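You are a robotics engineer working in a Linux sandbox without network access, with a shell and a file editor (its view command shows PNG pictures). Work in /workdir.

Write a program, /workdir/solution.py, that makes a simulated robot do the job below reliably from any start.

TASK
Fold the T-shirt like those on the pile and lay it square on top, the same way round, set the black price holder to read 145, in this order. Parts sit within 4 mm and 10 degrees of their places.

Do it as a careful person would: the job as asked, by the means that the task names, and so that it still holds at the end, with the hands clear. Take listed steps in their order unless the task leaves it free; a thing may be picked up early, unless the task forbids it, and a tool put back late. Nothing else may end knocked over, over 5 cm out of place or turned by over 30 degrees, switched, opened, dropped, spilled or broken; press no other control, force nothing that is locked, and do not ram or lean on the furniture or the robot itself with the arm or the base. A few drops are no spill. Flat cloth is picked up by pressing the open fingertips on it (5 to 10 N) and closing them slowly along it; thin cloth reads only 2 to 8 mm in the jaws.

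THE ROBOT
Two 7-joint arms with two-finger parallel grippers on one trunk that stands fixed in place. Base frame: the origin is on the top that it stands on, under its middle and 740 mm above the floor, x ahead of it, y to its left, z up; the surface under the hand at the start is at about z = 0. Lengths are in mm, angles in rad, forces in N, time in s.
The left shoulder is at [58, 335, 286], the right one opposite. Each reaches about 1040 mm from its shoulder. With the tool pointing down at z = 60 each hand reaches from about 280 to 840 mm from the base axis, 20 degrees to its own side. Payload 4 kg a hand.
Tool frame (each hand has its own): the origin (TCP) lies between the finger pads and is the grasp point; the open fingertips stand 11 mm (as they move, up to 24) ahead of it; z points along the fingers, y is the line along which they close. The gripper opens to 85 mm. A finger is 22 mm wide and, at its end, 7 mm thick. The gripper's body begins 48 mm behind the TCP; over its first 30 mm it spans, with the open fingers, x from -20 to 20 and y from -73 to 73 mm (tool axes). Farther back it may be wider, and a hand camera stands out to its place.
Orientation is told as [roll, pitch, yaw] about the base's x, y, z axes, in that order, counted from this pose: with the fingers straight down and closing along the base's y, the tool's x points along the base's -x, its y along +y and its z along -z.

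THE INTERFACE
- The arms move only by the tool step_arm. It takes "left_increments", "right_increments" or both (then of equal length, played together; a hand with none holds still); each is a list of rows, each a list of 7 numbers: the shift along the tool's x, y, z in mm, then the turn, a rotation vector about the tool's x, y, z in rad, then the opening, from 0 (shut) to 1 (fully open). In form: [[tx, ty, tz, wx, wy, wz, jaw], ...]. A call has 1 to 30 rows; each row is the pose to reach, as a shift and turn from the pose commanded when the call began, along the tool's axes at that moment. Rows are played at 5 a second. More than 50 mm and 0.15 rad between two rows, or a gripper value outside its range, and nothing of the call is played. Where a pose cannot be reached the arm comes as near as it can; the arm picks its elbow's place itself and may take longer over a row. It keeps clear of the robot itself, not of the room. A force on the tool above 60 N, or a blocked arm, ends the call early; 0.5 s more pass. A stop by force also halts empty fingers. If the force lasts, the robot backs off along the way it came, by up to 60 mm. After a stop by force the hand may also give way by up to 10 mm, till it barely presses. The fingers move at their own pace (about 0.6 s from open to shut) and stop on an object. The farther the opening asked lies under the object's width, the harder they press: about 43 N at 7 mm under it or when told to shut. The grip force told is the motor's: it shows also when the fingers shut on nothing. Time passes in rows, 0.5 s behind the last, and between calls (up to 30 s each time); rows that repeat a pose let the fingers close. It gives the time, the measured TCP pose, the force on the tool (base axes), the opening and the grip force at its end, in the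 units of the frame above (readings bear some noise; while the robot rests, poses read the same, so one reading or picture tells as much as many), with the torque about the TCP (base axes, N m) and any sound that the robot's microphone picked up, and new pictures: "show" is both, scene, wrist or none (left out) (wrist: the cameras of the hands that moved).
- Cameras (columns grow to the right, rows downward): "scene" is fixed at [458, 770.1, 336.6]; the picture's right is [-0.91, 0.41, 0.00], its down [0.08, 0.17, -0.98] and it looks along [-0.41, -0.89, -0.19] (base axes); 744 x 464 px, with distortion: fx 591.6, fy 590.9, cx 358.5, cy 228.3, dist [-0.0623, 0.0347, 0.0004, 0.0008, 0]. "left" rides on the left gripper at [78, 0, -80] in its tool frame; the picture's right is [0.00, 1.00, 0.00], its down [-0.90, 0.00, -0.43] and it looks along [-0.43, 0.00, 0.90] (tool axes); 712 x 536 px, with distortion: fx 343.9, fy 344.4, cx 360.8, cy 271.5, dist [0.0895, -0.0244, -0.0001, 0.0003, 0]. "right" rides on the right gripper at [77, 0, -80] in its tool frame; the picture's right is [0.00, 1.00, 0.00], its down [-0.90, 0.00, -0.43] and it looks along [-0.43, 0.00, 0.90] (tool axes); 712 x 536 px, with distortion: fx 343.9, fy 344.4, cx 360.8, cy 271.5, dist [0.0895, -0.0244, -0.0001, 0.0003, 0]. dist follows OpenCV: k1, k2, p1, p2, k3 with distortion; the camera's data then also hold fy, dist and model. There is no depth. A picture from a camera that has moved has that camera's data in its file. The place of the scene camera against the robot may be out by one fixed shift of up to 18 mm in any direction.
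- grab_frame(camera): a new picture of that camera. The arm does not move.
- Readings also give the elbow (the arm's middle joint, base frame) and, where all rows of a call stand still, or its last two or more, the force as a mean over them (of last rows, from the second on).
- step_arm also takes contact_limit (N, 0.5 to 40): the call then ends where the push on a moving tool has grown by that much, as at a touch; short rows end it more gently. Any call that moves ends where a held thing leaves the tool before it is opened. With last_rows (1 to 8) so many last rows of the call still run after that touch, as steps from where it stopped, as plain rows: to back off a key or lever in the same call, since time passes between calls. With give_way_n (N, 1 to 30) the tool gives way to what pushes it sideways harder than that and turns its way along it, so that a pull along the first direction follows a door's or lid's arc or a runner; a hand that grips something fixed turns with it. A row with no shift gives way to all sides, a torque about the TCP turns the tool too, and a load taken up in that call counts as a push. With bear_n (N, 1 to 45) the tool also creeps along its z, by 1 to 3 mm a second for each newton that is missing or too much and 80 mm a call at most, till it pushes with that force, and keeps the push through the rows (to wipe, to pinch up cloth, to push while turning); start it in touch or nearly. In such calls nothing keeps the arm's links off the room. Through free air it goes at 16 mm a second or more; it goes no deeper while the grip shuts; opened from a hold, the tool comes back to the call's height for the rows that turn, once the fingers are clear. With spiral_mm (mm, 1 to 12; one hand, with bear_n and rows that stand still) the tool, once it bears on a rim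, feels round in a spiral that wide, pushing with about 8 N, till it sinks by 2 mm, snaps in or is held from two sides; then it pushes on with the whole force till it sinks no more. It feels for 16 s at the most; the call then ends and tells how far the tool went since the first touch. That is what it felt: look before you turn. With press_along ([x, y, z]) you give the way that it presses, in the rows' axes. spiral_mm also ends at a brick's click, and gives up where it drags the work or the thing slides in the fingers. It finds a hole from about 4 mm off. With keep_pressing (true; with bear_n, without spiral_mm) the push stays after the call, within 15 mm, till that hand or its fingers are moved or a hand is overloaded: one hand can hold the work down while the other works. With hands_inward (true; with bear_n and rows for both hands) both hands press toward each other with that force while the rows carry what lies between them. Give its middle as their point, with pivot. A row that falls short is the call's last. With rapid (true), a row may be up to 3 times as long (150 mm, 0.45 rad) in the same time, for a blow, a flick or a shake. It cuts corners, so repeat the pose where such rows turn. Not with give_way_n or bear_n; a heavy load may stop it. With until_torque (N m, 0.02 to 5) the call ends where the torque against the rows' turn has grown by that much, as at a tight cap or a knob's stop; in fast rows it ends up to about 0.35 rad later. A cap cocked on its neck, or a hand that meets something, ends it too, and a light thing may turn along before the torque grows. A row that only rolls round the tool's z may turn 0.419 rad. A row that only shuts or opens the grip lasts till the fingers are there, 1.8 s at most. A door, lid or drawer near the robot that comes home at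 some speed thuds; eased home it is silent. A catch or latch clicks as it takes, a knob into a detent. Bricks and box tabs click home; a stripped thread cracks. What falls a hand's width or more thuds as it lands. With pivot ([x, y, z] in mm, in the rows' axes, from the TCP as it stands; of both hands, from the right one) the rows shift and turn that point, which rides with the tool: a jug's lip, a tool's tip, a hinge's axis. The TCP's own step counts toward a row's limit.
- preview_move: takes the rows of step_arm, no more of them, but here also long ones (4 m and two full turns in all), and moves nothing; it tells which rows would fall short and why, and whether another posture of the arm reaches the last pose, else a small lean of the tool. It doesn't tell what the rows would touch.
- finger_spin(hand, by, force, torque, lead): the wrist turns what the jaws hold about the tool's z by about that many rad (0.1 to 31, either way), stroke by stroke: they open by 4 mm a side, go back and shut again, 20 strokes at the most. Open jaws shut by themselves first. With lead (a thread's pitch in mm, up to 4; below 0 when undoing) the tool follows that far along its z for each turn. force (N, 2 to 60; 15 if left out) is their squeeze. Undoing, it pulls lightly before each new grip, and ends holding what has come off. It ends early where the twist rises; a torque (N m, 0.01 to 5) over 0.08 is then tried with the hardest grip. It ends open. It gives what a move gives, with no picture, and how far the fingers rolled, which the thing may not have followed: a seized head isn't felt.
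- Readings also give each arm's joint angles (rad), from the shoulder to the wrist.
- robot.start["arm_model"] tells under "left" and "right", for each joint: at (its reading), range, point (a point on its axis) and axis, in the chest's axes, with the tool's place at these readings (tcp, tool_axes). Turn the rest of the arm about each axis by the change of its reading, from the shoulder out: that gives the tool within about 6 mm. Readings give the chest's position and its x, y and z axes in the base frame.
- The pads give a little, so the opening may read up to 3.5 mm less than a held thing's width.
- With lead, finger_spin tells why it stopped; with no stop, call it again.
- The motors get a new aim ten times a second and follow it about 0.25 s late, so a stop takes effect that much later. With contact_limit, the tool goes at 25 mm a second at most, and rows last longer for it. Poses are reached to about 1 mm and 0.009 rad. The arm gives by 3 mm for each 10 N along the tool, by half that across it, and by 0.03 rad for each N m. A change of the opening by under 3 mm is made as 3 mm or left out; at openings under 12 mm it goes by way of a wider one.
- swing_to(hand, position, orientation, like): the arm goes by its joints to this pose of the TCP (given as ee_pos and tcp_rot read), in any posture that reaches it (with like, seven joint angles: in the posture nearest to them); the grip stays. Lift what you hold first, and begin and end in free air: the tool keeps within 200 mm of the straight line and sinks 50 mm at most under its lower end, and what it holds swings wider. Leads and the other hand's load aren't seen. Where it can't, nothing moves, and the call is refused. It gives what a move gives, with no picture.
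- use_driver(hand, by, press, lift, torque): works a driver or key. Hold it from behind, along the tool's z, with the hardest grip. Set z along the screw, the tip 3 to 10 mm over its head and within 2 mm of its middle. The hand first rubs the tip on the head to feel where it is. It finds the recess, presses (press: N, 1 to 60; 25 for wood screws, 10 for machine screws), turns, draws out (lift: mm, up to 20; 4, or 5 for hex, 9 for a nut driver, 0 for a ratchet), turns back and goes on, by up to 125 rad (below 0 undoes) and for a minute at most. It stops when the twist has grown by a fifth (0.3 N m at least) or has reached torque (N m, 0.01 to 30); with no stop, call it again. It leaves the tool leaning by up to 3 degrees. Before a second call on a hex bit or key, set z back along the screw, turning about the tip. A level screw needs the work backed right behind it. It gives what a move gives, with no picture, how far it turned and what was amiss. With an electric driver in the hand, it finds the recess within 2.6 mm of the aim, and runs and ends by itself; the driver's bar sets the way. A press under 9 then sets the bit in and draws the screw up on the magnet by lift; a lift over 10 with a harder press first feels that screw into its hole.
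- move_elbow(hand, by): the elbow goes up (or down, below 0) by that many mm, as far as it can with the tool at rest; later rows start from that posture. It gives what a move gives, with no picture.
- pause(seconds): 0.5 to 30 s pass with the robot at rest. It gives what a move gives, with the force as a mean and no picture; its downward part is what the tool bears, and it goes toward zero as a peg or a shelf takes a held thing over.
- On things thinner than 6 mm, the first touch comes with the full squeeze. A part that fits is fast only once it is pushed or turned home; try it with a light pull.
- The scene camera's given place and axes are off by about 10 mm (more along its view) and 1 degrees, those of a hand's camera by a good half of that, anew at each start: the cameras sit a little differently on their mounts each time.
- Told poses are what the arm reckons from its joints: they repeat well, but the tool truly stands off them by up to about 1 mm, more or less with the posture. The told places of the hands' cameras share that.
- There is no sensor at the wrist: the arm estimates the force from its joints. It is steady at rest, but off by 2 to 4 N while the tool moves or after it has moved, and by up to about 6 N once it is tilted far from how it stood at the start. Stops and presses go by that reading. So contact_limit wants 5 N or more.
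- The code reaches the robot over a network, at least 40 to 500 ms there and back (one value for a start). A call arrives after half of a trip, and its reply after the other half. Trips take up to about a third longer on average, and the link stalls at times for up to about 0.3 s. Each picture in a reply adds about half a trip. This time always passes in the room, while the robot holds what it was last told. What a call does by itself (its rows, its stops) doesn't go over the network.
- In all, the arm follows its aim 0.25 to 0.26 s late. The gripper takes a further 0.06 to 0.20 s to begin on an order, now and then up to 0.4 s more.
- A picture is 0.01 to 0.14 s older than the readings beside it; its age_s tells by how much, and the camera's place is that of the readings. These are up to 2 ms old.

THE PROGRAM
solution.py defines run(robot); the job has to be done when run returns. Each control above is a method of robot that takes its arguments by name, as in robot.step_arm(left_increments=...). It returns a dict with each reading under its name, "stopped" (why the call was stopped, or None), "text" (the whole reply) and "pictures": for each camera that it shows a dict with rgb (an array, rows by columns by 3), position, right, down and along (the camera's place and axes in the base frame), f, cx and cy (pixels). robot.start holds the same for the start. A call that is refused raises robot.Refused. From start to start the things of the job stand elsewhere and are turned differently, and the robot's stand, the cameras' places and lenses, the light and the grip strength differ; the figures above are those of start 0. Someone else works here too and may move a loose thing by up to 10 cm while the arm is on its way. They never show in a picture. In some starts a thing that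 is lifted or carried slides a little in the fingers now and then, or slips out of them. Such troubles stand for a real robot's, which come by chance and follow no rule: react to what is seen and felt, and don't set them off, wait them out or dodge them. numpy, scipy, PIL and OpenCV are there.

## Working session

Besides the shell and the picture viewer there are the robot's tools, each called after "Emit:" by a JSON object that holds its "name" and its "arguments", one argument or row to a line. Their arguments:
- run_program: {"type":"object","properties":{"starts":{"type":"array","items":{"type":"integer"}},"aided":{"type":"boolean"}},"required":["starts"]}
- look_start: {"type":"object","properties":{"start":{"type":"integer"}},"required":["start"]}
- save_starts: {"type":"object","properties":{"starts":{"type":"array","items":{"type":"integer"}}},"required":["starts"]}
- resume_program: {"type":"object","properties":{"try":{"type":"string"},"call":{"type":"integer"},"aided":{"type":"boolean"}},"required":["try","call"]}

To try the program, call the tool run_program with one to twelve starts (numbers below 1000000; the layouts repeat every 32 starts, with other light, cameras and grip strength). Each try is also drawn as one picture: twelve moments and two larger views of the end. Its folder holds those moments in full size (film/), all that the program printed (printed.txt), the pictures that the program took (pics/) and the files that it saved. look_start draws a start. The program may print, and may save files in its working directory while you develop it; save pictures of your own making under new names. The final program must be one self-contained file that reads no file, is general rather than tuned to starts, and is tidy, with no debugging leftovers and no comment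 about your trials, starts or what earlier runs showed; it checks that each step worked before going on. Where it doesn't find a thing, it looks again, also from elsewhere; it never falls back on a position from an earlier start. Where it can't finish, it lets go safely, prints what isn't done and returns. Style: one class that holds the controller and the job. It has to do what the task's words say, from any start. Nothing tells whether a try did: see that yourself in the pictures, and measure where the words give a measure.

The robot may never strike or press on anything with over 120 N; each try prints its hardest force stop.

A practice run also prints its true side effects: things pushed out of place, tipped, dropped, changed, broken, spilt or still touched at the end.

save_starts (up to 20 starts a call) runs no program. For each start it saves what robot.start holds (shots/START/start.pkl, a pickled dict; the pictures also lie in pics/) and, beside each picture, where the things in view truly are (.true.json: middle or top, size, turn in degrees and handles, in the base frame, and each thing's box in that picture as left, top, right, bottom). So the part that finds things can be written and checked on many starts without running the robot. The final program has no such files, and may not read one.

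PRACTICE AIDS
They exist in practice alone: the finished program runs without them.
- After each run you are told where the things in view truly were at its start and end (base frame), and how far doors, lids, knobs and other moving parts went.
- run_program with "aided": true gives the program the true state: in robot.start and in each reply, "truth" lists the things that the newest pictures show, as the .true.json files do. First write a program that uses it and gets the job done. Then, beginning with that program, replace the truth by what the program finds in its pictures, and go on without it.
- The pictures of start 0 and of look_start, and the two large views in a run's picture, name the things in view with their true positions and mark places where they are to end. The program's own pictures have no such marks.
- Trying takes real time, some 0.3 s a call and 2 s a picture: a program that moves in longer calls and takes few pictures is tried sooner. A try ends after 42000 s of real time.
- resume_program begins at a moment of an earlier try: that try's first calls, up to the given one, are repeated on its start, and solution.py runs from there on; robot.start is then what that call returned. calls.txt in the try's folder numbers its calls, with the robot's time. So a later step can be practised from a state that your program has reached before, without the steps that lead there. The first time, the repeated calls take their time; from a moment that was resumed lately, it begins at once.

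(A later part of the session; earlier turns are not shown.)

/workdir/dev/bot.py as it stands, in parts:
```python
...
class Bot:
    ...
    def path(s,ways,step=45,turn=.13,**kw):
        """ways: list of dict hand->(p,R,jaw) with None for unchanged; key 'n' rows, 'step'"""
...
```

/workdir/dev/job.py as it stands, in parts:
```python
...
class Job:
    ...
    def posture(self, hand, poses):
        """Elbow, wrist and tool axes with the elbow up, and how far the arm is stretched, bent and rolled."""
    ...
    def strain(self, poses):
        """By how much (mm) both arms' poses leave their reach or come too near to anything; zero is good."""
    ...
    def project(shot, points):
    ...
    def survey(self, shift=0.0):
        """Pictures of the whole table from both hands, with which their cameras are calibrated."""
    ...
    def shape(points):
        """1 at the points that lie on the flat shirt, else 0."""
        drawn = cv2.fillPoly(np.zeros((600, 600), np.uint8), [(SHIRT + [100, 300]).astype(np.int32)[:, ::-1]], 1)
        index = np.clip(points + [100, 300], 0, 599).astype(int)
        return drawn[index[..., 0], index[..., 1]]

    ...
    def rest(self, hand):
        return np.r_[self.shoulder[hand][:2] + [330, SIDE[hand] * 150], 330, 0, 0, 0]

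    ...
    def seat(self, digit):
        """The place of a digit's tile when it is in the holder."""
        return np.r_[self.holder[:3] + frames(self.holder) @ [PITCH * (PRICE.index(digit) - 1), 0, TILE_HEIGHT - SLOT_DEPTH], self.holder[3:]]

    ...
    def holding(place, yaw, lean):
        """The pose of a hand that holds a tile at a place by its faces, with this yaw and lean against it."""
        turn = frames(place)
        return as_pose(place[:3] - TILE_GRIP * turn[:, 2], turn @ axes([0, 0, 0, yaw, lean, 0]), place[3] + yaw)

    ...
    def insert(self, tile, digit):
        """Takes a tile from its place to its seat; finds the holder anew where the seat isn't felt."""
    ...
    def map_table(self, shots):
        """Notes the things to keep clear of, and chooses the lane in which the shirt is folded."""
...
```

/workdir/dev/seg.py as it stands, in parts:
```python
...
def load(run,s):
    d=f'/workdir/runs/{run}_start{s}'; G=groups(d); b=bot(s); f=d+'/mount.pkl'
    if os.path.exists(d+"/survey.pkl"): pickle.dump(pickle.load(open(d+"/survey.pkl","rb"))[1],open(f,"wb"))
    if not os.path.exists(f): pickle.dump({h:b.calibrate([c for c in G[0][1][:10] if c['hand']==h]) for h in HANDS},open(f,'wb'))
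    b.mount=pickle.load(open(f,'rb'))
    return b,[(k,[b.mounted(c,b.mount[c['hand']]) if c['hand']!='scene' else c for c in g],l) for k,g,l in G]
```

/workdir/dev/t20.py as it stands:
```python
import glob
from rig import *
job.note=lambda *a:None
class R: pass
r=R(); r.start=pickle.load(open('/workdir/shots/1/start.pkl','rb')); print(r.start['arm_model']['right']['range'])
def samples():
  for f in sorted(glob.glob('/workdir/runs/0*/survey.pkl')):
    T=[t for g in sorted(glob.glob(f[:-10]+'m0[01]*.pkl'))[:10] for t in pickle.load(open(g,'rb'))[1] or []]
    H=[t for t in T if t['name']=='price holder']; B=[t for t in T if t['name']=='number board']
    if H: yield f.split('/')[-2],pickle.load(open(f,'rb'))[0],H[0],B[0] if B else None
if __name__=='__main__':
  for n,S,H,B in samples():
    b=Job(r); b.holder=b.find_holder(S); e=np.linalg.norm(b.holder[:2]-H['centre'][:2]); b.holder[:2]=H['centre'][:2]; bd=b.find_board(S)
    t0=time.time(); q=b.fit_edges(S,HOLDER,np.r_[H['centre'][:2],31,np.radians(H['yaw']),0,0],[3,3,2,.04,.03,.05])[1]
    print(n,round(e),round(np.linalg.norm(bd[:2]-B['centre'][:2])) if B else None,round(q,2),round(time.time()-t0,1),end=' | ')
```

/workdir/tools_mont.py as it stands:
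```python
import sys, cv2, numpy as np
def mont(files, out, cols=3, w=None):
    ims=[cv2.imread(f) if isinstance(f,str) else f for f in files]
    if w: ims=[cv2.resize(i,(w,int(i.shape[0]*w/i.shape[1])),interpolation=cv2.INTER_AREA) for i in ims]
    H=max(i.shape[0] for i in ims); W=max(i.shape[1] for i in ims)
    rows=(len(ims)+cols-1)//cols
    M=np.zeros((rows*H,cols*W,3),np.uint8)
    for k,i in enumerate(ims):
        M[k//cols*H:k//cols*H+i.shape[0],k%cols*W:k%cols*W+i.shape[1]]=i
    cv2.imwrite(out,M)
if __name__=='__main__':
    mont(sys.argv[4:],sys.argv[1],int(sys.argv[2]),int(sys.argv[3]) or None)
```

```bash
cd /workdir && awk '/^TILES/{f=1} f' runs/048_start192/log.txt | grep -v ' grab ' | cut -c1-260 | sed -n 1,75p
```

```text
TILES {'4': array([125.1 , 157.45,  64.22,   4.69,   0.  ,   0.  ]), '5': array([ 65.72, 198.31,  64.18,   4.68,   0.  ,   0.  ]), '1': array([ 64.74, 118.27,  64.6 ,   4.7 ,  -0.  ,  -0.  ])}
[190] step t=514.8 T=4136 l[392,479,329][0.0,-0.0,-0.0]F[0,0,1]g85.2 r[125,157,107][1.55,0.0,0.0]F[1,1,1]g24.8  
[191] swin t=517.2 T=4137 r[125,157,109][1.55,-0.0,0.0]F[2,0,0]g24.8  
[192] step t=518.1 T=4138 r[125,158,76][1.56,0.0,-0.0]F[2,0,1]g24.8  
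[193] step t=520.4 T=4140 r[126,158,38][1.55,0.0,-0.0]F[1,0,2]g24.8  
[194] step t=521.5 T=4141 r[126,158,38][1.55,0.0,-0.0]F[0,0,1]g6.0  
[195] step t=522.8 T=4142 r[126,158,59][1.55,-0.0,0.0]F[1,0,0]g6.0  
[196] step t=523.9 T=4143 r[124,157,119][1.56,0.0,-0.0]F[2,-1,0]g6.0  
[197] step t=527.3 T=4147 r[210,91,89][3.1,0.03,-0.01]F[1,1,1]g6.0  
INHAND [ 0.2  0.4 26.9] -2.0 2 6.0
[198] step t=530.2 T=4150 r[209,92,49][3.11,0.03,-0.01]F[1,0,2]g6.0 stopped in row 10 (right hand): the force on the tool changed by as much as was asked; the commanded pose now lies on the row's line, as far along as the tool got stopped in row 10 (right hand
SHORT [0.41 0.42 0.83]
[199] step t=531.5 T=4151 r[209,92,49][3.11,0.03,-0.01]F[2,0,1]g14.0  
[200] step t=532.8 T=4152 r[209,91,79][3.1,0.03,-0.01]F[0,1,-1]g14.0  
[201] step t=533.9 T=4153 r[209,91,79][3.1,0.03,-0.02]F[0,0,0]g0.0  
[202] step t=535.2 T=4154 r[209,91,79][3.1,0.03,-0.02]F[0,0,0]g20.8  
[203] step t=536.2 T=4155 r[211,90,118][3.11,0.03,-0.01]F[1,2,1]g20.8  
[204] step t=537.6 T=4156 l[392,479,329][0.0,-0.0,-0.0]F[0,0,1]g85.2 r[233,90,110][3.11,-0.0,0.0]F[0,2,-1]g85.2  
[205] swin t=539.6 T=4157 r[234,91,110][3.11,-0.0,0.0]F[1,2,-1]g85.2  
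[207] step t=543.2 T=4160 l[392,479,329][0.0,-0.0,-0.0]F[0,0,1]g85.2 r[207,66,111][1.53,0.0,-0.0]F[2,0,0]g85.2  
[209] step t=546.8 T=4163 l[392,479,329][0.0,-0.0,-0.0]F[0,0,1]g85.2 r[184,93,111][-0.03,-0.0,0.0]F[2,1,0]g85.2  
[210] swin t=549.9 T=4165 r[184,93,111][-0.03,-0.0,0.0]F[1,0,0]g85.2  
[212] step t=554.0 T=4168 l[392,479,329][0.0,-0.0,-0.0]F[0,0,1]g85.2 r[226,115,109][-1.61,-0.0,-0.2]F[1,0,2]g85.2  
HOLDER (array([208.81,  91.57,  32.17,   3.11,  -0.03,  -0.  ]), np.float64(0.5782502510523642))
[214] step t=558.3 T=4174 l[392,479,329][0.0,-0.0,-0.0]F[0,0,1]g85.2 r[172,138,187][-1.54,-0.14,-0.2]F[2,1,1]g85.2  
[216] step t=562.2 T=4178 l[392,479,329][0.0,-0.0,-0.0]F[0,0,1]g85.2 r[164,158,189][0.03,-0.15,0.0]F[0,0,0]g85.2  
[218] step t=566.2 T=4181 l[392,479,329][0.0,-0.0,-0.0]F[0,0,1]g85.2 r[172,180,187][1.6,-0.15,0.2]F[1,0,1]g85.2  
[220] step t=568.8 T=4184 l[392,479,329][0.0,-0.0,-0.0]F[0,0,1]g85.2 r[150,170,188][2.29,-0.15,0.12]F[1,1,0]g85.2  right hand out of reach, approached as far as the arm can: row 8 (row 8: the arm would meet the other arm; short by 6.0 mm and 0.157 rad)
[221] swin t=572.3 T=4186 r[121,158,190][3.17,-0.15,-0.0]F[1,1,1]g85.2  
[223] step t=580.2 T=4195 l[392,479,329][0.0,-0.0,-0.0]F[0,0,1]g85.2 r[148,114,130][0.99,-0.2,0.0]F[1,1,1]g85.2  
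[225] step t=583.0 T=4198 l[392,479,329][0.0,-0.0,-0.0]F[0,0,1]g85.2 r[145,117,130][-0.01,-0.2,0.0]F[0,-1,1]g85.2  
[226] swin t=585.6 T=4199 r[146,118,130][-0.02,-0.2,-0.0]F[2,0,0]g85.2  
[228] step t=588.4 T=4202 l[392,479,329][0.0,-0.0,-0.0]F[0,0,1]g85.2 r[148,121,129][-1.01,-0.2,-0.0]F[2,0,2]g85.2  
READ [(np.float32(0.28), '4', [207.0, 117.0]), (np.float32(0.05), '4', [65.0, 118.0]), (np.float32(0.01), '4', [66.0, 198.0]), (0.0, '5', [66.0, 198.0]), (0.0, '5', [65.0, 118.0])]
[230] step t=594.7 T=4207 l[392,479,329][0.0,-0.0,-0.0]F[0,0,1]g85.2 r[-18,116,130][2.13,-0.2,0.0]F[2,1,0]g85.2  
[231] swin t=596.6 T=4208 r[-18,116,130][2.13,-0.2,0.0]F[1,0,0]g85.2  
[233] step t=599.7 T=4211 l[392,479,329][0.0,-0.0,-0.0]F[0,0,1]g85.2 r[-15,137,128][3.13,-0.2,0.19]F[1,0,2]g85.2  
[235] step t=603.1 T=4214 l[392,479,329][0.0,-0.0,-0.0]F[0,0,1]g85.2 r[-13,161,119][4.13,0.21,0.2]F[0,1,2]g85.2  
[236] swin t=605.2 T=4216 r[-13,161,120][4.13,0.2,0.2]F[1,1,1]g85.2  
READ [(np.float32(0.91), '1', [65.0, 118.0]), (np.float32(0.86), '5', [66.0, 198.0]), (np.float32(0.3), '4', [207.0, 117.0]), (np.float32(0.05), '4', [65.0, 118.0]), (np.float32(0.01), '4', [66.0, 198.0])]
TILES {'5': array([ 65.93, 198.21,  64.25,   4.69,   0.  ,  -0.  ]), '1': array([ 64.96, 118.28,  64.48,   4.7 ,  -0.  ,  -0.  ])}
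[238] step t=611.3 T=4221 l[392,479,329][0.0,-0.0,-0.0]F[0,0,1]g85.2 r[65,118,108][1.56,0.0,0.0]F[0,0,1]g25.2  
[239] swin t=613.7 T=4222 r[65,118,109][1.56,-0.0,-0.0]F[2,0,2]g25.2  
[240] step t=614.6 T=4223 r[65,119,76][1.56,0.0,0.01]F[1,1,1]g25.2  
[241] step t=616.9 T=4225 r[65,118,38][1.56,0.0,-0.0]F[1,1,2]g25.2  
[242] step t=618.2 T=4226 r[65,118,39][1.56,0.0,-0.0]F[1,1,2]g6.0  
[243] step t=619.3 T=4227 r[66,118,59][1.56,-0.01,-0.0]F[2,3,-1]g6.0  
[244] step t=620.5 T=4229 r[65,118,119][1.56,0.0,0.0]F[1,1,0]g6.0  
[245] step t=624.0 T=4232 r[162,93,91][3.1,0.02,-0.01]F[1,0,0]g6.0  
INHAND [ 0.5  0.1 41.1] -2.0 2 6.0
[246] step t=626.1 T=4235 r[161,93,65][3.1,0.02,-0.01]F[2,0,2]g6.0 stopped in row 7 (right hand): the force on the tool changed by as much as was asked; the commanded pose now lies on the row's line, as far along as the tool got stopped in row 7 (right hand): 
SHORT [ 0.13 -0.44 15.72]
[247] step t=627.7 T=4236 r[161,93,65][3.1,0.02,-0.01]F[1,0,2]g14.0  
[248] step t=628.8 T=4237 r[162,94,80][3.11,0.03,-0.0]F[1,0,0]g14.0  
[249] step t=629.9 T=4237 r[162,94,80][3.11,0.03,-0.0]F[1,0,0]g0.0  
[250] step t=631.1 T=4238 r[162,94,80][3.11,0.03,-0.0]F[1,0,0]g20.8  
[251] step t=632.0 T=4239 r[163,92,120][3.11,0.03,-0.0]F[2,1,0]g20.8  
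[252] step t=633.2 T=4240 l[392,479,329][0.0,-0.0,-0.0]F[0,0,1]g85.2 r[234,90,110][3.1,-0.0,-0.0]F[1,0,1]g84.8  
[253] swin t=635.2 T=4241 r[234,90,111][3.1,-0.0,0.0]F[0,0,0]g84.8  
[255] step t=638.8 T=4244 l[392,479,329][0.0,-0.0,-0.0]F[0,0,1]g85.2 r[208,67,111][1.54,0.01,0.0]F[2,0,0]g84.8  
[257] step t=642.4 T=4247 l[392,479,329][0.0,-0.0,-0.0]F[0,0,1]g85.2 r[184,92,110][-0.04,0.0,-0.01]F[1,1,1]g84.8  
[258] swin t=645.5 T=4249 r[184,92,111][-0.04,-0.01,-0.0]F[2,0,1]g84.8  
[260] step t=649.5 T=4253 l[392,479,329][0.0,-0.0,-0.0]F[0,0,1]g85.2 r[226,116,109][-1.6,-0.0,-0.2]F[0,1,1]g84.8  
HOLDER (array([209.64,  91.37,  32.21,   6.25,   0.03,   0.01]), np.float64(0.5646538090226627))
[262] step t=654.0 T=4259 l[392,479,329][0.0,-0.0,-0.0]F[0,0,1]g85.2 r[173,138,187][-1.54,-0.15,-0.2]F[2,0,0]g84.8  
[264] step t=657.9 T=4263 l[392,479,329][0.0,-0.0,-0.0]F[0,0,1]g85.2 r[164,159,189][0.04,-0.15,0.0]F[2,1,2]g84.8  
[266] step t=662.0 T=4266 l[392,479,329][0.0,-0.0,-0.0]F[0,0,1]g85.2 r[172,179,187][1.59,-0.15,0.2]F[2,0,0]g84.8  
[268] step t=666.0 T=4269 l[392,479,329][0.0,-0.0,-0.0]F[0,0,1]g85.2 r[121,158,190][3.17,-0.15,0.0]F[1,1,1]g84.8  
[269] swin t=668.7 T=4271 r[121,157,190][3.17,-0.15,-0.0]F[0,1,1]g84.8  
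[271] step t=674.4 T=4279 l[392,479,329][0.0,-0.0,-0.0]F[0,0,1]g85.2 r[132,171,167][2.34,-0.17,0.0]F[0,-1,2]g84.8  right hand out of reach, approached as far as the arm can: row 8 (row 8: the arm would meet the other arm; short by 3.0 mm and 0.087 rad)
[272] swin t=678.9 T=4282 r[149,193,130][0.98,-0.2,0.0]F[2,0,0]g84.8  
[274] step t=681.7 T=4285 l[392,479,329][0.0,-0.0,-0.0]F[0,0,1]g85.2 r[147,196,130][-0.03,-0.2,-0.0]F[2,1,1]g84.8  
[276] step t=684.5 T=4287 l[392,479,329][0.0,-0.0,-0.0]F[0,0,1]g85.2 r[148,199,130][-1.03,-0.21,-0.0]F[4,0,0]g84.8  
READ [(np.float32(0.03), '1', [66.0, 198.0]), (0.0, '5', [66.0, 198.0])]
[278] step t=687.9 T=4290 l[392,479,329][0.0,-0.0,-0.0]F[0,0,1]g85.2 r[75,198,129][0.37,-0.2,-0.0]F[3,0,1]g84.8  right hand out of reach, approached as far as the arm can: row 12 (row 12: the arm would meet the other arm; short by 3.0 mm and 0.052 rad)
```

```bash
cd /workdir && python3 - <<'E'
import json,glob
for s in (0,1,2,3):
    for f in sorted(glob.glob(f'shots/{s}/pics/*.true.json')):
        T=json.load(open(f)); T=T if isinstance(T,list) else T.get('things',T)
        for t in T:
            if any(k in t['name'] for k in('holder','tile')) and 'scene' in f: print(s,{k:v for k,v in t.items() if k!='box'})
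E
awk '/^TILES/{f=1} f' runs/048_start192/log.txt | grep -v ' grab ' | cut -c1-300 | sed -n 76,100p; ls runs/048_start192 | grep -v pkl | head -20
```

```text
0 {'name': 'price holder', 'centre': [205.0, 76.0, 18.0], 'size': [156.0, 50.0, 26.0], 'yaw': 169.0, 'tilt': 1, 'foot_top_z': [3.0, 33.0]}
0 {'name': 'number tile', 'centre': [63.0, 117.0, 35.0], 'size': [36.0, 6.0, 58.0], 'yaw': -91.0, 'tilt': 0, 'foot_top_z': [6.0, 64.0]}
0 {'name': 'number tile', 'centre': [124.0, 157.0, 35.0], 'size': [36.0, 6.0, 58.0], 'yaw': -91.0, 'tilt': 0, 'foot_top_z': [6.0, 64.0]}
0 {'name': 'number tile', 'centre': [64.0, 197.0, 35.0], 'size': [36.0, 6.0, 58.0], 'yaw': -91.0, 'tilt': 0, 'foot_top_z': [6.0, 64.0]}
1 {'name': 'price holder', 'centre': [264.0, -480.0, 19.0], 'size': [156.0, 50.0, 26.0], 'yaw': -119.0, 'tilt': 10, 'foot_top_z': [-1.0, 39.0]}
1 {'name': 'number tile', 'centre': [434.0, -516.0, 35.0], 'size': [36.0, 6.0, 58.0], 'yaw': 76.0, 'tilt': 0, 'foot_top_z': [6.0, 64.0]}
1 {'name': 'number tile', 'centre': [366.0, -540.0, 35.0], 'size': [36.0, 6.0, 58.0], 'yaw': 76.0, 'tilt': 0, 'foot_top_z': [6.0, 64.0]}
1 {'name': 'number tile', 'centre': [414.0, -594.0, 35.0], 'size': [36.0, 6.0, 58.0], 'yaw': 76.0, 'tilt': 0, 'foot_top_z': [6.0, 64.0]}
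2 {'name': 'price holder', 'centre': [296.0, -507.0, 18.0], 'size': [156.0, 50.0, 26.0], 'yaw': -55.0, 'tilt': 1, 'foot_top_z': [3.0, 33.0]}
2 {'name': 'number tile', 'centre': [452.0, -518.0, 35.0], 'size': [36.0, 6.0, 58.0], 'yaw': 91.0, 'tilt': 0, 'foot_top_z': [6.0, 64.0]}
2 {'name': 'number tile', 'centre': [393.0, -559.0, 35.0], 'size': [36.0, 6.0, 58.0], 'yaw': 91.0, 'tilt': 0, 'foot_top_z': [6.0, 64.0]}
2 {'name': 'number tile', 'centre': [454.0, -598.0, 35.0], 'size': [36.0, 6.0, 58.0], 'yaw': 91.0, 'tilt': 0, 'foot_top_z': [6.0, 64.0]}
3 {'name': 'price holder', 'centre': [239.0, 92.0, 17.0], 'size': [156.0, 50.0, 26.0], 'yaw': 84.0, 'tilt': 2, 'foot_top_z': [2.0, 33.0]}
3 {'name': 'number tile', 'centre': [88.0, 109.0, 35.0], 'size': [36.0, 6.0, 58.0], 'yaw': -83.0, 'tilt': 0, 'foot_top_z': [6.0, 64.0]}
3 {'name': 'number tile', 'centre': [143.0, 155.0, 35.0], 'size': [36.0, 6.0, 58.0], 'yaw': -83.0, 'tilt': 0, 'foot_top_z': [6.0, 64.0]}
3 {'name': 'number tile', 'centre': [78.0, 188.0, 35.0], 'size': [36.0, 6.0, 58.0], 'yaw': -83.0, 'tilt': 0, 'foot_top_z': [6.0, 64.0]}
[279] swin t=692.4 T=4293 r[-16,197,130][2.12,-0.2,-0.0]F[1,0,1]g84.8  
[281] step t=695.1 T=4296 l[392,479,329][0.0,-0.0,-0.0]F[0,0,1]g85.2 r[-15,201,130][3.12,-0.2,0.0]F[1,0,1]g84.8  
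[283] step t=697.9 T=4299 l[392,479,329][0.0,-0.0,-0.0]F[0,0,1]g85.2 r[-17,204,130][4.11,-0.2,-0.0]F[1,1,1]g84.8  
[284] swin t=699.9 T=4300 r[-17,204,130][4.12,-0.2,0.0]F[0,0,0]g84.8  
READ [(np.float32(0.86), '5', [66.0, 198.0]), (np.float32(0.03), '1', [66.0, 198.0])]
TILES {'5': array([ 65.88, 198.1 ,  64.09,   4.69,   0.  ,   0.  ])}
[286] step t=705.1 T=4305 l[392,479,329][0.0,-0.0,-0.0]F[0,0,1]g85.2 r[39,200,115][2.37,0.07,0.0]F[1,1,1]g41.5  right hand out of reach, approached as far as the arm can: row 18 (row 18: the arm would meet the other arm; short by 4.0 mm and 0.122 rad)
[287] step t=706.7 T=4307 r[39,200,115][2.37,0.07,0.0]F[1,1,1]g25.5  right hand out of reach, approached as far as the arm can: row 1 (row 1: the arm would meet the other arm; short by 6.0 mm and 0.105 rad)
[288] step t=707.5 T=4307 r[39,200,115][2.37,0.07,0.0]F[1,1,1]g25.5  right hand out of reach, approached as far as the arm can: row 1 (row 1: the arm would meet the other arm; short by 5.0 mm and 0.052 rad)
[289] step t=708.4 T=4308 r[39,200,115][2.37,0.07,0.0]F[1,1,1]g25.5  
[290] step t=709.3 T=4309 r[39,200,115][2.37,0.07,0.0]F[1,1,1]g25.5  right hand out of reach, approached as far as the arm can: row 1 (row 1: the arm would meet the other arm; short by 8.0 mm and 0.105 rad)
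[291] step t=710.2 T=4309 r[39,200,115][2.37,0.07,0.0]F[1,1,1]g25.5  right hand out of reach, approached as far as the arm can: row 1 (row 1: the arm would meet the other arm; short by 4.0 mm and 0.105 rad)
[292] step t=712.3 T=4311 l[392,479,329][0.0,-0.0,-0.0]F[0,0,1]g85.2 r[235,91,111][3.12,-0.0,-0.0]F[2,0,0]g85.2  
[294] step t=715.9 T=4314 l[392,479,329][0.0,-0.0,-0.0]F[0,0,1]g85.2 r[209,67,111][1.53,-0.0,-0.0]F[2,2,0]g85.2  
[295] swin t=718.2 T=4316 r[209,67,111][1.54,-0.0,0.0]F[1,1,1]g85.2  
[297] step t=721.8 T=4319 l[392,479,329][0.0,-0.0,-0.0]F[0,0,1]g85.2 r[185,91,111][-0.03,0.01,0.0]F[1,0,1]g85.2  
[299] step t=725.7 T=4322 l[392,479,329][0.0,-0.0,-0.0]F[0,0,1]g85.2 r[226,116,109][-1.6,0.0,-0.2]F[1,0,1]g85.2  
[300] swin t=728.4 T=4324 r[227,116,109][-1.61,0.0,-0.2]F[1,-1,1]g85.2  
HOLDER (array([209.66,  91.42,  32.21,   3.11,  -0.03,  -0.01]), np.float64(0.5499182233155917))
[302] step t=732.8 T=4330 l[392,479,329][0.0,-0.0,-0.0]F[0,0,1]g85.2 r[173,138,188][-1.54,-0.15,-0.19]F[2,1,2]g85.2  
[304] step t=736.7 T=4334 l[392,479,329][0.0,-0.0,-0.0]F[0,0,1]g85.2 r[163,160,189][0.03,-0.15,-0.0]F[2,0,2]g85.2  
[306] step t=740.7 T=4337 l[392,479,329][0.0,-0.0,-0.0]F[0,0,1]g85.2 r[171,179,186][1.6,-0.15,0.2]F[1,0,1]g85.2  
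[307] swin t=743.4 T=4339 r[172,179,187][1.6,-0.16,0.2]F[2,0,2]g85.2  
[309] step t=747.4 T=4343 l[392,479,329][0.0,-0.0,-0.0]F[0,0,1]g85.2 r[122,158,189][3.17,-0.15,-0.01]F[1,1,0]g85.2  
[311] step t=753.5 T=4351 l[392,479,329][0.0,-0.0,-0.0]F[0,0,1]g85.2 r[-17,203,129][4.11,-0.19,-0.0]F[0,0,1]g85.2  
calls.txt
film
film.png
log.txt
pics
printed.txt
s01.png
s02.png
s03.png
s04.png
s05.png
s06.png
s07.png
s08.png
s09.png
s10.png
solution.py
```

View /workdir/start0/pics/000_scene.png

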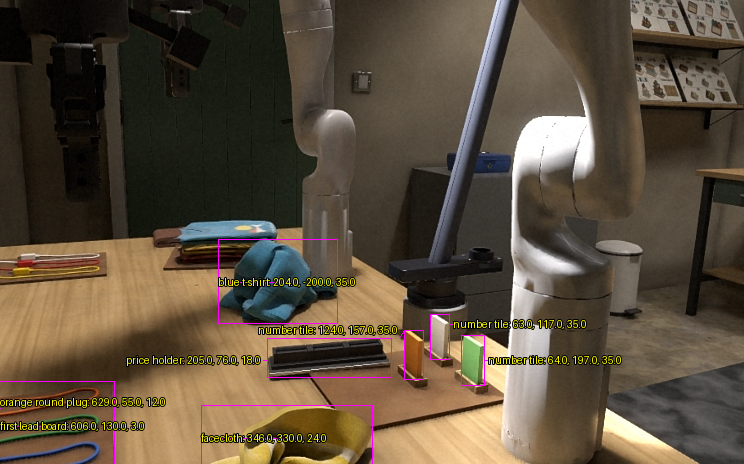

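```bash
cd /workdir && python3 - <<'E'
import json,glob
for s in range(32):
    H=None;Tl=None
    for f in sorted(glob.glob(f'shots/{s}/pics/*.true.json')):
        T=json.load(open(f)); T=T if isinstance(T,list) else T.get('things',T)
        for t in T:
            if t['name']=='price holder': H=t
            if t['name']=='number tile': Tl=t
    if H and Tl: print(s,H['yaw'],Tl['yaw'],'rel',(H['yaw']-Tl['yaw'])%360-180,'tilt',H['tilt'],end=' | ')
E
cd dev; cat > t28.py <<'E'
from t20 import *
b=Job(r); S,M=pickle.load(open('/workdir/runs/048_start192/survey.pkl','rb')); b.map_table(S); del b.boxes['board'],b.boxes['holder']
P={h:b.rest(h) for h in HANDS}; b.pose=lambda h:P[h]
b.holder=np.array([209.66,91.42,32.21,3.11,0,0]); tile=np.array([65.88,198.1,64.09,4.69,0,0])
for hand,yaw in itertools.product(HANDS,np.pi*np.arange(-2,3)):
  for lean in(-.3,0,.3):
    ps=np.array([b.holding(tile,yaw,lean),b.holding(b.seat('5'),yaw,lean)]); s=b.strain({hand:ps,OTHER[hand]:np.broadcast_to(P[OTHER[hand]],ps.shape)})
    if s.max()<60: print(hand,ps[:,3].round(2),lean,s.max(1).round(),s.argmax(1),b.posture(hand,ps)[5].round(2))
E
python3 t28.py
```

```text
0 169.0 -91.0 rel 80.0 tilt 1 | 1 -119.0 76.0 rel -15.0 tilt 10 | 2 -55.0 91.0 rel 34.0 tilt 1 | 3 84.0 -83.0 rel -13.0 tilt 2 | 4 29.0 96.0 rel 113.0 tilt 3 | 5 -70.0 94.0 rel 16.0 tilt 1 | 6 170.0 83.0 rel -93.0 tilt 1 | 7 41.0 95.0 rel 126.0 tilt 2 | 8 -148.0 91.0 rel -59.0 tilt 2 | 9 -147.0 87.0 rel -54.0 tilt 3 | 10 172.0 101.0 rel -109.0 tilt 4 | 11 51.0 97.0 rel 134.0 tilt 4 | 12 -76.0 93.0 rel 11.0 tilt 3 | 13 162.0 92.0 rel -110.0 tilt 4 | 14 78.0 89.0 rel 169.0 tilt 2 | 15 -41.0 99.0 rel 40.0 tilt 3 | 16 -80.0 78.0 rel 22.0 tilt 0 | 17 40.0 94.0 rel 126.0 tilt 3 | 18 139.0 102.0 rel -143.0 tilt 3 | 19 -160.0 94.0 rel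 -74.0 tilt 2 | 20 163.0 90.0 rel -107.0 tilt 5 | 21 139.0 -88.0 rel 47.0 tilt 2 | 22 -44.0 87.0 rel 49.0 tilt 3 | 23 87.0 87.0 rel -180.0 tilt 0 | 24 -100.0 78.0 rel 2.0 tilt 2 | 25 -50.0 96.0 rel 34.0 tilt 3 | 26 -119.0 87.0 rel -26.0 tilt 4 | 27 -1.0 87.0 rel 92.0 tilt 0 | 28 115.0 79.0 rel -144.0 tilt 1 | 29 -52.0 95.0 rel 33.0 tilt 4 | 30 74.0 90.0 rel 164.0 tilt 0 | 31 71.0 75.0 rel 176.0 tilt 0 | [[-3.05433, 3.05433], [-2.19911, 2.19911], [-3.05433, 3.05433], [0.03491, 2.53073], [-3.05433, 3.05433], [-2.04204, 2.04204], [-3.05433, 3.05433]]
left [-1.59 -3.17] -0.3 [21. 34.] [ 0 58] [-0.01 -0.68]
right [ 1.55 -0.03] 0 [33.  0.] [99  0] [-0.01 -1.37]
right [ 1.55 -0.03] 0.3 [11. 21.] [118 118] [-0.03 -2.  ]
```

```bash
cd /workdir && python3 -c "
import cv2
im=cv2.imread('runs/048_start203/film.png'); print(im.shape); h=im.shape[0]; cv2.imwrite('view/a.jpg',im[int(h*.55):])"; ls runs/048_start203/film; tail -30 runs/048_start203/printed.txt | cut -c1-400
```

```text
(1000, 1280, 3)
00_0s.png
01_34s.png
02_64s.png
03_86s.png
04_111s.png
05_151s.png
06_197s.png
07_255s.png
08_329s.png
09_413s.png
10_517s.png
11_626s.png
```

View /workdir/view/a.jpg

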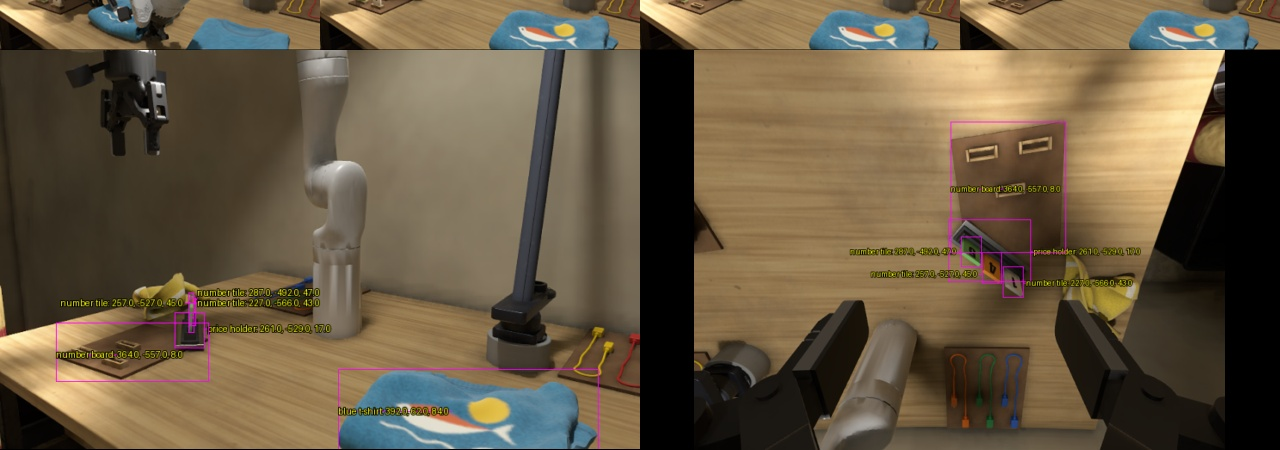

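```bash
cd /workdir && cat runs/04[478]*/log.txt | grep -o 'row [0-9]*: [a-z][^;)]*' | sed 's/row [0-9]*: //; s/[0-9.]\+/N/g' | sort | uniq -c | sort -rn | head; cat dev/dry.py; python3 - <<'E'
import sys; sys.path.insert(0,'/workdir/dev')
import cv2
from tools_mont import mont
ims=[cv2.imread(f'/workdir/shots/{s}/pics/000_scene.png') for s in (0,1)]
mont(ims,'/workdir/view/a.jpg',2,744)
E
```

```text
     45 the arm would meet the other arm
     13 joint N at its end (N is at the shoulder
     11 the arm would meet the robot's body
      1 joint N, N at its end (N is at the shoulder
from rig import *
class Dry(Job):
    def __init__(s,n):
        class R: pass
        r=R(); r.start=pickle.load(open(f'/workdir/shots/{n}/start.pkl','rb')); Job.__init__(s,r)
        s.__dict__.update(pickle.load(open(f'/workdir/dev/map{n}.pkl','rb'))); s.P={h:s.rest(h) for h in HANDS}; s.now=dict(s.now); s.worst=[]
    def pose(s,h): return s.P[h][:6].copy()
    def move(s,*ways,**k):
        for w in ways:
            for h,p in w.items():
                s.P[h]=np.array(p[:6],float)
                if len(p)>6: s.jaw[h]=p[6]; s.now[h+'_finger_gap']=7
            s.worst.append(int(s.strain(s.P).max()))
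        return True
    def travel(s,g): s.move(g)
    def stretch(s,most=570): return True
    def locate_pile(s): pass
    def pinch(s,way,o): s.move({h:np.r_[p,0] for h,p in way.items()})
    def look(s,x=None): return s.mask,np.ones((2,)+GRID.shape[:2]+(3,))
    def picture(s,h): return None
    def find_shirt(s,x): return np.roll(s.mask,int(60*s.ahead),0),None
    def rep(s,n): print('  ',n,s.worst); s.worst=[]; s.P={h:s.rest(h) for h in HANDS}; s.jaw={h:1 for h in HANDS}
if __name__=='__main__':
  for n in map(int,sys.argv[1:]):
    b=Dry(n); job.note=lambda k,a=None,c=None: k=='scoop' and print('    ',a); print(n,b.pile,b.lane,b.hem_x)
    pl=np.array([b.hem_x,b.lane,0 if b.ahead>0 else np.pi]); L=local(GRID,pl); b.mask=m=b.shape(L)>0
    b.spread_by_hem(b.find_hem(m)[1],False); b.rep('hem')
    b.spread_by_shoulders(m); b.rep('far')
    for side in(1,-1): b.fold_over(b.overhangs(m,pl,side)); b.rep('side')
    m=m&(abs(L[...,1])<86); b.fold_shoulders(np.r_[placed([205,0],pl),pl[2]],np.array([205,86]),m); b.rep('sh')
    b.transfer(np.r_[placed([170,0],pl),pl[2]+np.pi],np.array([114,88])); b.rep('xfer')
    b.take_off(); b.put_down(); b.rep('off')
```

```bash
cd /workdir && grep -h "robot's body" runs/04[478]*/log.txt | cut -c1-200 | head -12; cat dev/mkmaps.py; cd dev; cat > t29.py <<'E'
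from t20 import *
st=pickle.load(open('/workdir/shots/0/start.pkl','rb')); c=st['pictures']['scene']; im=c['rgb'][...,::-1].copy()
for z in range(0,500,50):
    for x in (-150,-100,-50,0,50):
        u,v=Job.project(c,[x,0,z]); cv2.circle(im,(int(u),int(v)),2,(0,0,255) if x==0 else (0,255,0),-1)
cv2.imwrite('/workdir/view/a.jpg',im)
E
python3 t29.py
```

```text
[69] step t=186.3 T=2102 l[117,-373,85][-0.49,-0.35,-0.31]F[0,2,-1]g33.9 r[348,-447,80][-2.46,0.16,0.05]F[-1,-1,1]g33.6  left hand out of reach, approached as far as the arm can: row 21 (row 21: the a
[71] step t=189.3 T=2105 l[117,-373,85][-0.49,-0.35,-0.31]F[1,1,-1]g33.9 r[349,-447,63][-2.45,0.24,0.03]F[2,0,0]g33.6  left hand out of reach, approached as far as the arm can: row 1 (row 1: the arm w
[78] step t=212.0 T=2343 l[122,-377,11][-0.52,-0.31,-0.27]F[0,1,4]g2.8 r[345,-437,16][-2.43,0.3,-0.03]F[1,1,0]g3.6  left hand out of reach, approached as far as the arm can: row 1 (row 1: the arm woul
[79] step t=213.1 T=2367 l[122,-377,11][-0.52,-0.31,-0.27]F[1,1,4]g2.8 r[356,-441,17][-2.43,0.29,-0.03]F[0,0,0]g3.6  left hand out of reach, approached as far as the arm can: row 1 (row 1: the arm wou
[249] step t=701.5 T=5708 l[113,-452,123][-0.61,-0.0,-0.85]F[-3,-2,-2]g3.2 r[70,-618,108][-0.31,0.01,0.85]F[0,1,1]g5.5  left hand out of reach, approached as far as the arm can: row 10 (row 10: the ar
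[251] step t=704.0 T=5727 l[113,-451,122][-0.61,-0.0,-0.85]F[-3,0,-3]g34.0 r[60,-636,104][-0.31,0.01,0.85]F[0,-1,1]g33.6  left hand out of reach, approached as far as the arm can: row 1 (row 1: the ar
[253] step t=706.6 T=5740 l[113,-451,122][-0.61,-0.0,-0.85]F[-3,0,-3]g85.1 r[60,-636,104][-0.31,0.01,0.85]F[0,-2,1]g84.9  left hand out of reach, approached as far as the arm can: row 1 (row 1: the ar
[143] step t=400.1 T=4031 l[173,-462,92][0.02,-0.0,-0.85]F[0,1,-2]g34.0 r[142,-642,93][-0.19,-0.0,0.85]F[2,1,2]g33.5  left hand out of reach, approached as far as the arm can: row 2 (row 2: the arm wo
[156] step t=409.3 T=3828 l[120,-462,97][-0.44,0.0,-0.85]F[2,-1,0]g5.5 r[74,-575,90][-0.34,-0.0,0.86]F[1,1,2]g6.7  left hand out of reach, approached as far as the arm can: row 11 (row 11: the arm wou
[158] step t=412.0 T=3865 l[122,-456,98][-0.44,0.0,-0.85]F[2,-1,-1]g33.6 r[67,-593,92][-0.34,-0.0,0.86]F[-1,3,0]g34.1  left hand out of reach, approached as far as the arm can: row 1 (row 1: the arm w
[160] step t=414.0 T=3878 l[122,-455,97][-0.44,0.0,-0.85]F[2,-1,0]g85.2 r[67,-593,92][-0.34,-0.0,0.85]F[-1,2,1]g85.2  left hand out of reach, approached as far as the arm can: row 1 (row 1: the arm wo
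import glob
from rig import *
job.note=lambda *a:None
seen=set()
for f in sorted(glob.glob('/workdir/runs/0*/survey.pkl'))[::-1]:
    n=int(f.split('start')[1].split('/')[0])%32
    if n in seen: continue
    class R: pass
    r=R(); r.start=pickle.load(open(f'/workdir/shots/{n}/start.pkl','rb')) if os.path.exists(f'/workdir/shots/{n}/start.pkl') else None
    if r.start is None: print('no start',n); continue
    seen.add(n); b=Job(r); S,b.mount=pickle.load(open(f,'rb')); ok=b.map_table(S)
    print(n,ok,b.pile,b.lane,b.hem_x,b.edge,b.wall)
    pickle.dump({k:v for k,v in b.__dict__.items() if k not in('robot','now')},open(f'map{n}.pkl','wb'))
[[-3.05433, 3.05433], [-2.19911, 2.19911], [-3.05433, 3.05433], [0.03491, 2.53073], [-3.05433, 3.05433], [-2.04204, 2.04204], [-3.05433, 3.05433]]
```

View /workdir/view/a.jpg

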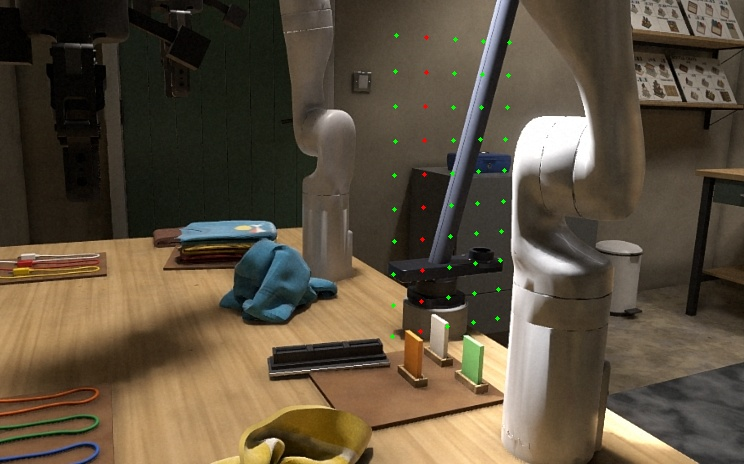

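```bash
cd /workdir && for d in runs/04[48]_*; do echo -n "${d: -3}: "; grep -h -E '^(INHAND|SHORT|SPIRAL)' $d/log.txt | sed 's/  */ /g; s/INHAND/I/; s/SHORT/S/' | tr '\n' ' ' | cut -c1-420; echo; done
```

```text
128: I [-2.8 0.1 42.6] -11.0 12 6.1 S (True, array([ 1.15, -0.29, 24.45]), np.float64(24.478782232439634)) SPIRAL (array([-4.32, -0.85, 17.05]), "_force: [-0.3, -0.1, 1.8]\nright_mean force: [0.61, 0.55, 8.18]\nright_moment: [-0.15, -0.06, 0.0]\nright_finger_gap: 6.1\nright_grasp_force: 36.4\nright_joint angles: [1.161, 0.569, -0.07, 1.874, 0.019, 0.696, 1.721]\nright_elbow: [155.0, -125.0, 641.1]\nright joints allow a tu

131: I [103.4 -25.1 112.2] 107.0 89 0.0 S (False, array([ 0.58, -1.96, 44.8 ]), np.float64(44.84353625713084)) I [-3.1 0.5 42.7] -96.0 3 6.0 S (True, array([-0.11, -1.38, 29.79]), np.float64(29.82642420208934)) SPIRAL (array([-3.64, 0.02, 15.42]), "rce: [-0.5, 0.9, 1.8]\nright_mean force: [-0.68, -0.44, 6.36]\nright_moment: [-0.23, -0.08, 0.13]\nright_finger_gap: 6.0\nright_grasp_force: 27.6\nright_joint angles: [0.958, 0

136: I [ 1.1 0.5 28.2] 32.0 2 6.0 S (True, array([0.26, 0.33, 1.64]), np.float64(1.6367252051346826)) I [ 0.8 0.2 27.8] 32.0 2 6.0 S (True, array([0.31, 0.71, 0.43]), np.float64(0.4251678310495494)) I [ 1.2 0.4 27.3] 31.0 2 6.0 S (True, array([0.18, 0.13, 0.77]), np.float64(0.7624737037808179)) 

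138: I [ 1.2 -0.1 27.8] 172.0 4 6.1 S (True, array([0.38, 0.01, 1.68]), np.float64(1.6544561521488468)) I [ 0.9 -0.7 27.9] 173.0 4 6.1 S (True, array([ 0.25, 0.77, 11.1 ]), np.float64(11.098332608941616)) SPIRAL (array([ 2.75, -6.02, 1.5 ]), "w: [105.0, 354.1, 704.0]\nright_ee_pos: [355.1, -483.7, 74.8]\nright_tcp_rot: [0.046, 0.065, 2.995]\nright_contact_force: [2.8, 2.7, 6.1]\nright_mean force: [-1.59, 0.5, 8.28]\nright

143: I [-0.7 0.5 27.1] 139.0 4 5.9 S (True, array([ 0.75, -0.2 , 10.97]), np.float64(10.9292945656446)) SPIRAL (array([-3.33, -3.6 , -0.01]), ": [116.0, 326.8, 703.1]\nright_ee_pos: [293.9, -487.7, 72.0]\nright_tcp_rot: [0.035, 0.061, 2.433]\nright_contact_force: [2.4, -3.4, 6.7]\nright_mean force: [-0.53, -0.16, 6.66]\nright_moment: [0.27, -0.07, 0.1]\nright_finger_gap: 5.9\nright_grasp_force: 29.3\nright_joint angles: [

149: I [-1.6 0.1 27.4] -41.0 2 6.1 S (True, array([ 0.66, 0.25, 13.81]), np.float64(13.826407765014592)) SPIRAL (array([ 0.19, -0.71, -0.09]), "_force: [0.4, -0.8, -0.3]\nright_mean force: [-0.57, -0.93, 5.25]\nright_moment: [0.39, 0.03, 0.06]\nright_finger_gap: 6.1\nright_grasp_force: 34.5\nright_joint angles: [1.08, 0.73, -0.209, 1.632, 0.133, 0.805, 1.105]\nright_elbow: [197.0, -85.9, 600.0]\nright joints allow a turn 

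192: I [ 0.2 0.4 26.9] -2.0 2 6.0 S [0.41 0.42 0.83] I [ 0.5 0.1 41.1] -2.0 2 6.0 S [ 0.13 -0.44 15.72] 

193: 
195: I [ 0.2 -0.8 27.6] -96.0 3 6.0 S [-0.43 -0.72 -0.23] I [-0.9 -0.8 29.3] -96.0 3 6.0 S [-0.98 0.36 0.81] I [-1. -0.1 26.5] -96.0 3 6.0 S [-0.05 -0.04 -1.49] 

200: I [-1.5 -0.5 27.4] 34.0 2 6.1 S [-0.19 0.02 14.66] SPIRAL [3.51 1.94 2.05] I [ 0.9 0.4 26.7] 31.0 2 6.1 S [-0.41 -0.77 14.31] SPIRAL [-0.94 -6.28 16.03] SPIRAL [ 3.37 -5.36 1.71] 

203: I [ 0.2 -0.3 27.8] 51.0 3 5.9 S [-0.63 -0.48 -0.23] I [ 0.8 -0.2 27.6] 51.0 3 5.9 S [ 0.63 -0.08 0.36] I [ 1.3 -1.2 27.4] 52.0 4 5.9 S [-0.38 0.43 -1.23] 

207: I [ 0.1 -0.1 27.7] 139.0 4 6.1 S [0.47 0.25 0.58] I [-0.2 -0.2 27.8] 139.0 4 6.1 S [-0.01 0.11 0.2 ] I [ 1.1 0. 26.7] 139.0 3 6.1 S [ 0.31 -0.52 -0.1 ] 

210: I [-0.8 0.8 28.1] 138.0 3 6.1 S [0.11 0.27 1.19] I [-1.4 -0.2 29.6] 138.0 4 6.1 S [-0.37 -0.02 0.55] I [-2.3 0.2 27. ] 139.0 3 6.1 S [0.27 0.27 0.53] 

212: I [-0.2 0.1 27.3] 163.0 4 5.9 S [-0.53 0.05 -0.1 ] I [ 2. 0.4 28.2] 164.0 5 5.9 S [-0.33 0.58 0.55] I [ 1.5 0.2 26. ] 163.0 5 5.9 S [ 0.23 -0.5 -0.68] 

214: I [-0.4 0.2 27.5] 136.0 3 6.0 S [ 0.19 -0.52 -0.22] I [ 0.6 0.1 27.9] 136.0 3 6.0 S [ 0.91 0.21 -0.16] I [ 0.7 0.1 28.6] 136.0 3 6.0 S [0.02 0.49 0.59] 

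217: I [ 0.2 -0. 27.7] 131.0 4 6.0 S [-0.01 0.3 0.41] I [-0.2 0.6 28. ] 130.0 4 6.0 S [-0.05 -0.39 0.41] I [-0.4 0.4 27.2] 131.0 4 6.0 S [ 0.18 -0.62 0.15] 

218: 
221: I [-0.6 -0.3 27. ] 128.0 4 6.0 S [0.05 0.41 0.05] I [ 0.8 -0.3 27.7] 128.0 4 6.0 S [0.36 0.28 1.08] I [ 0.5 -0.6 25.8] 128.0 3 6.0 S [ 0.34 -0.38 -0.8 ] 
```

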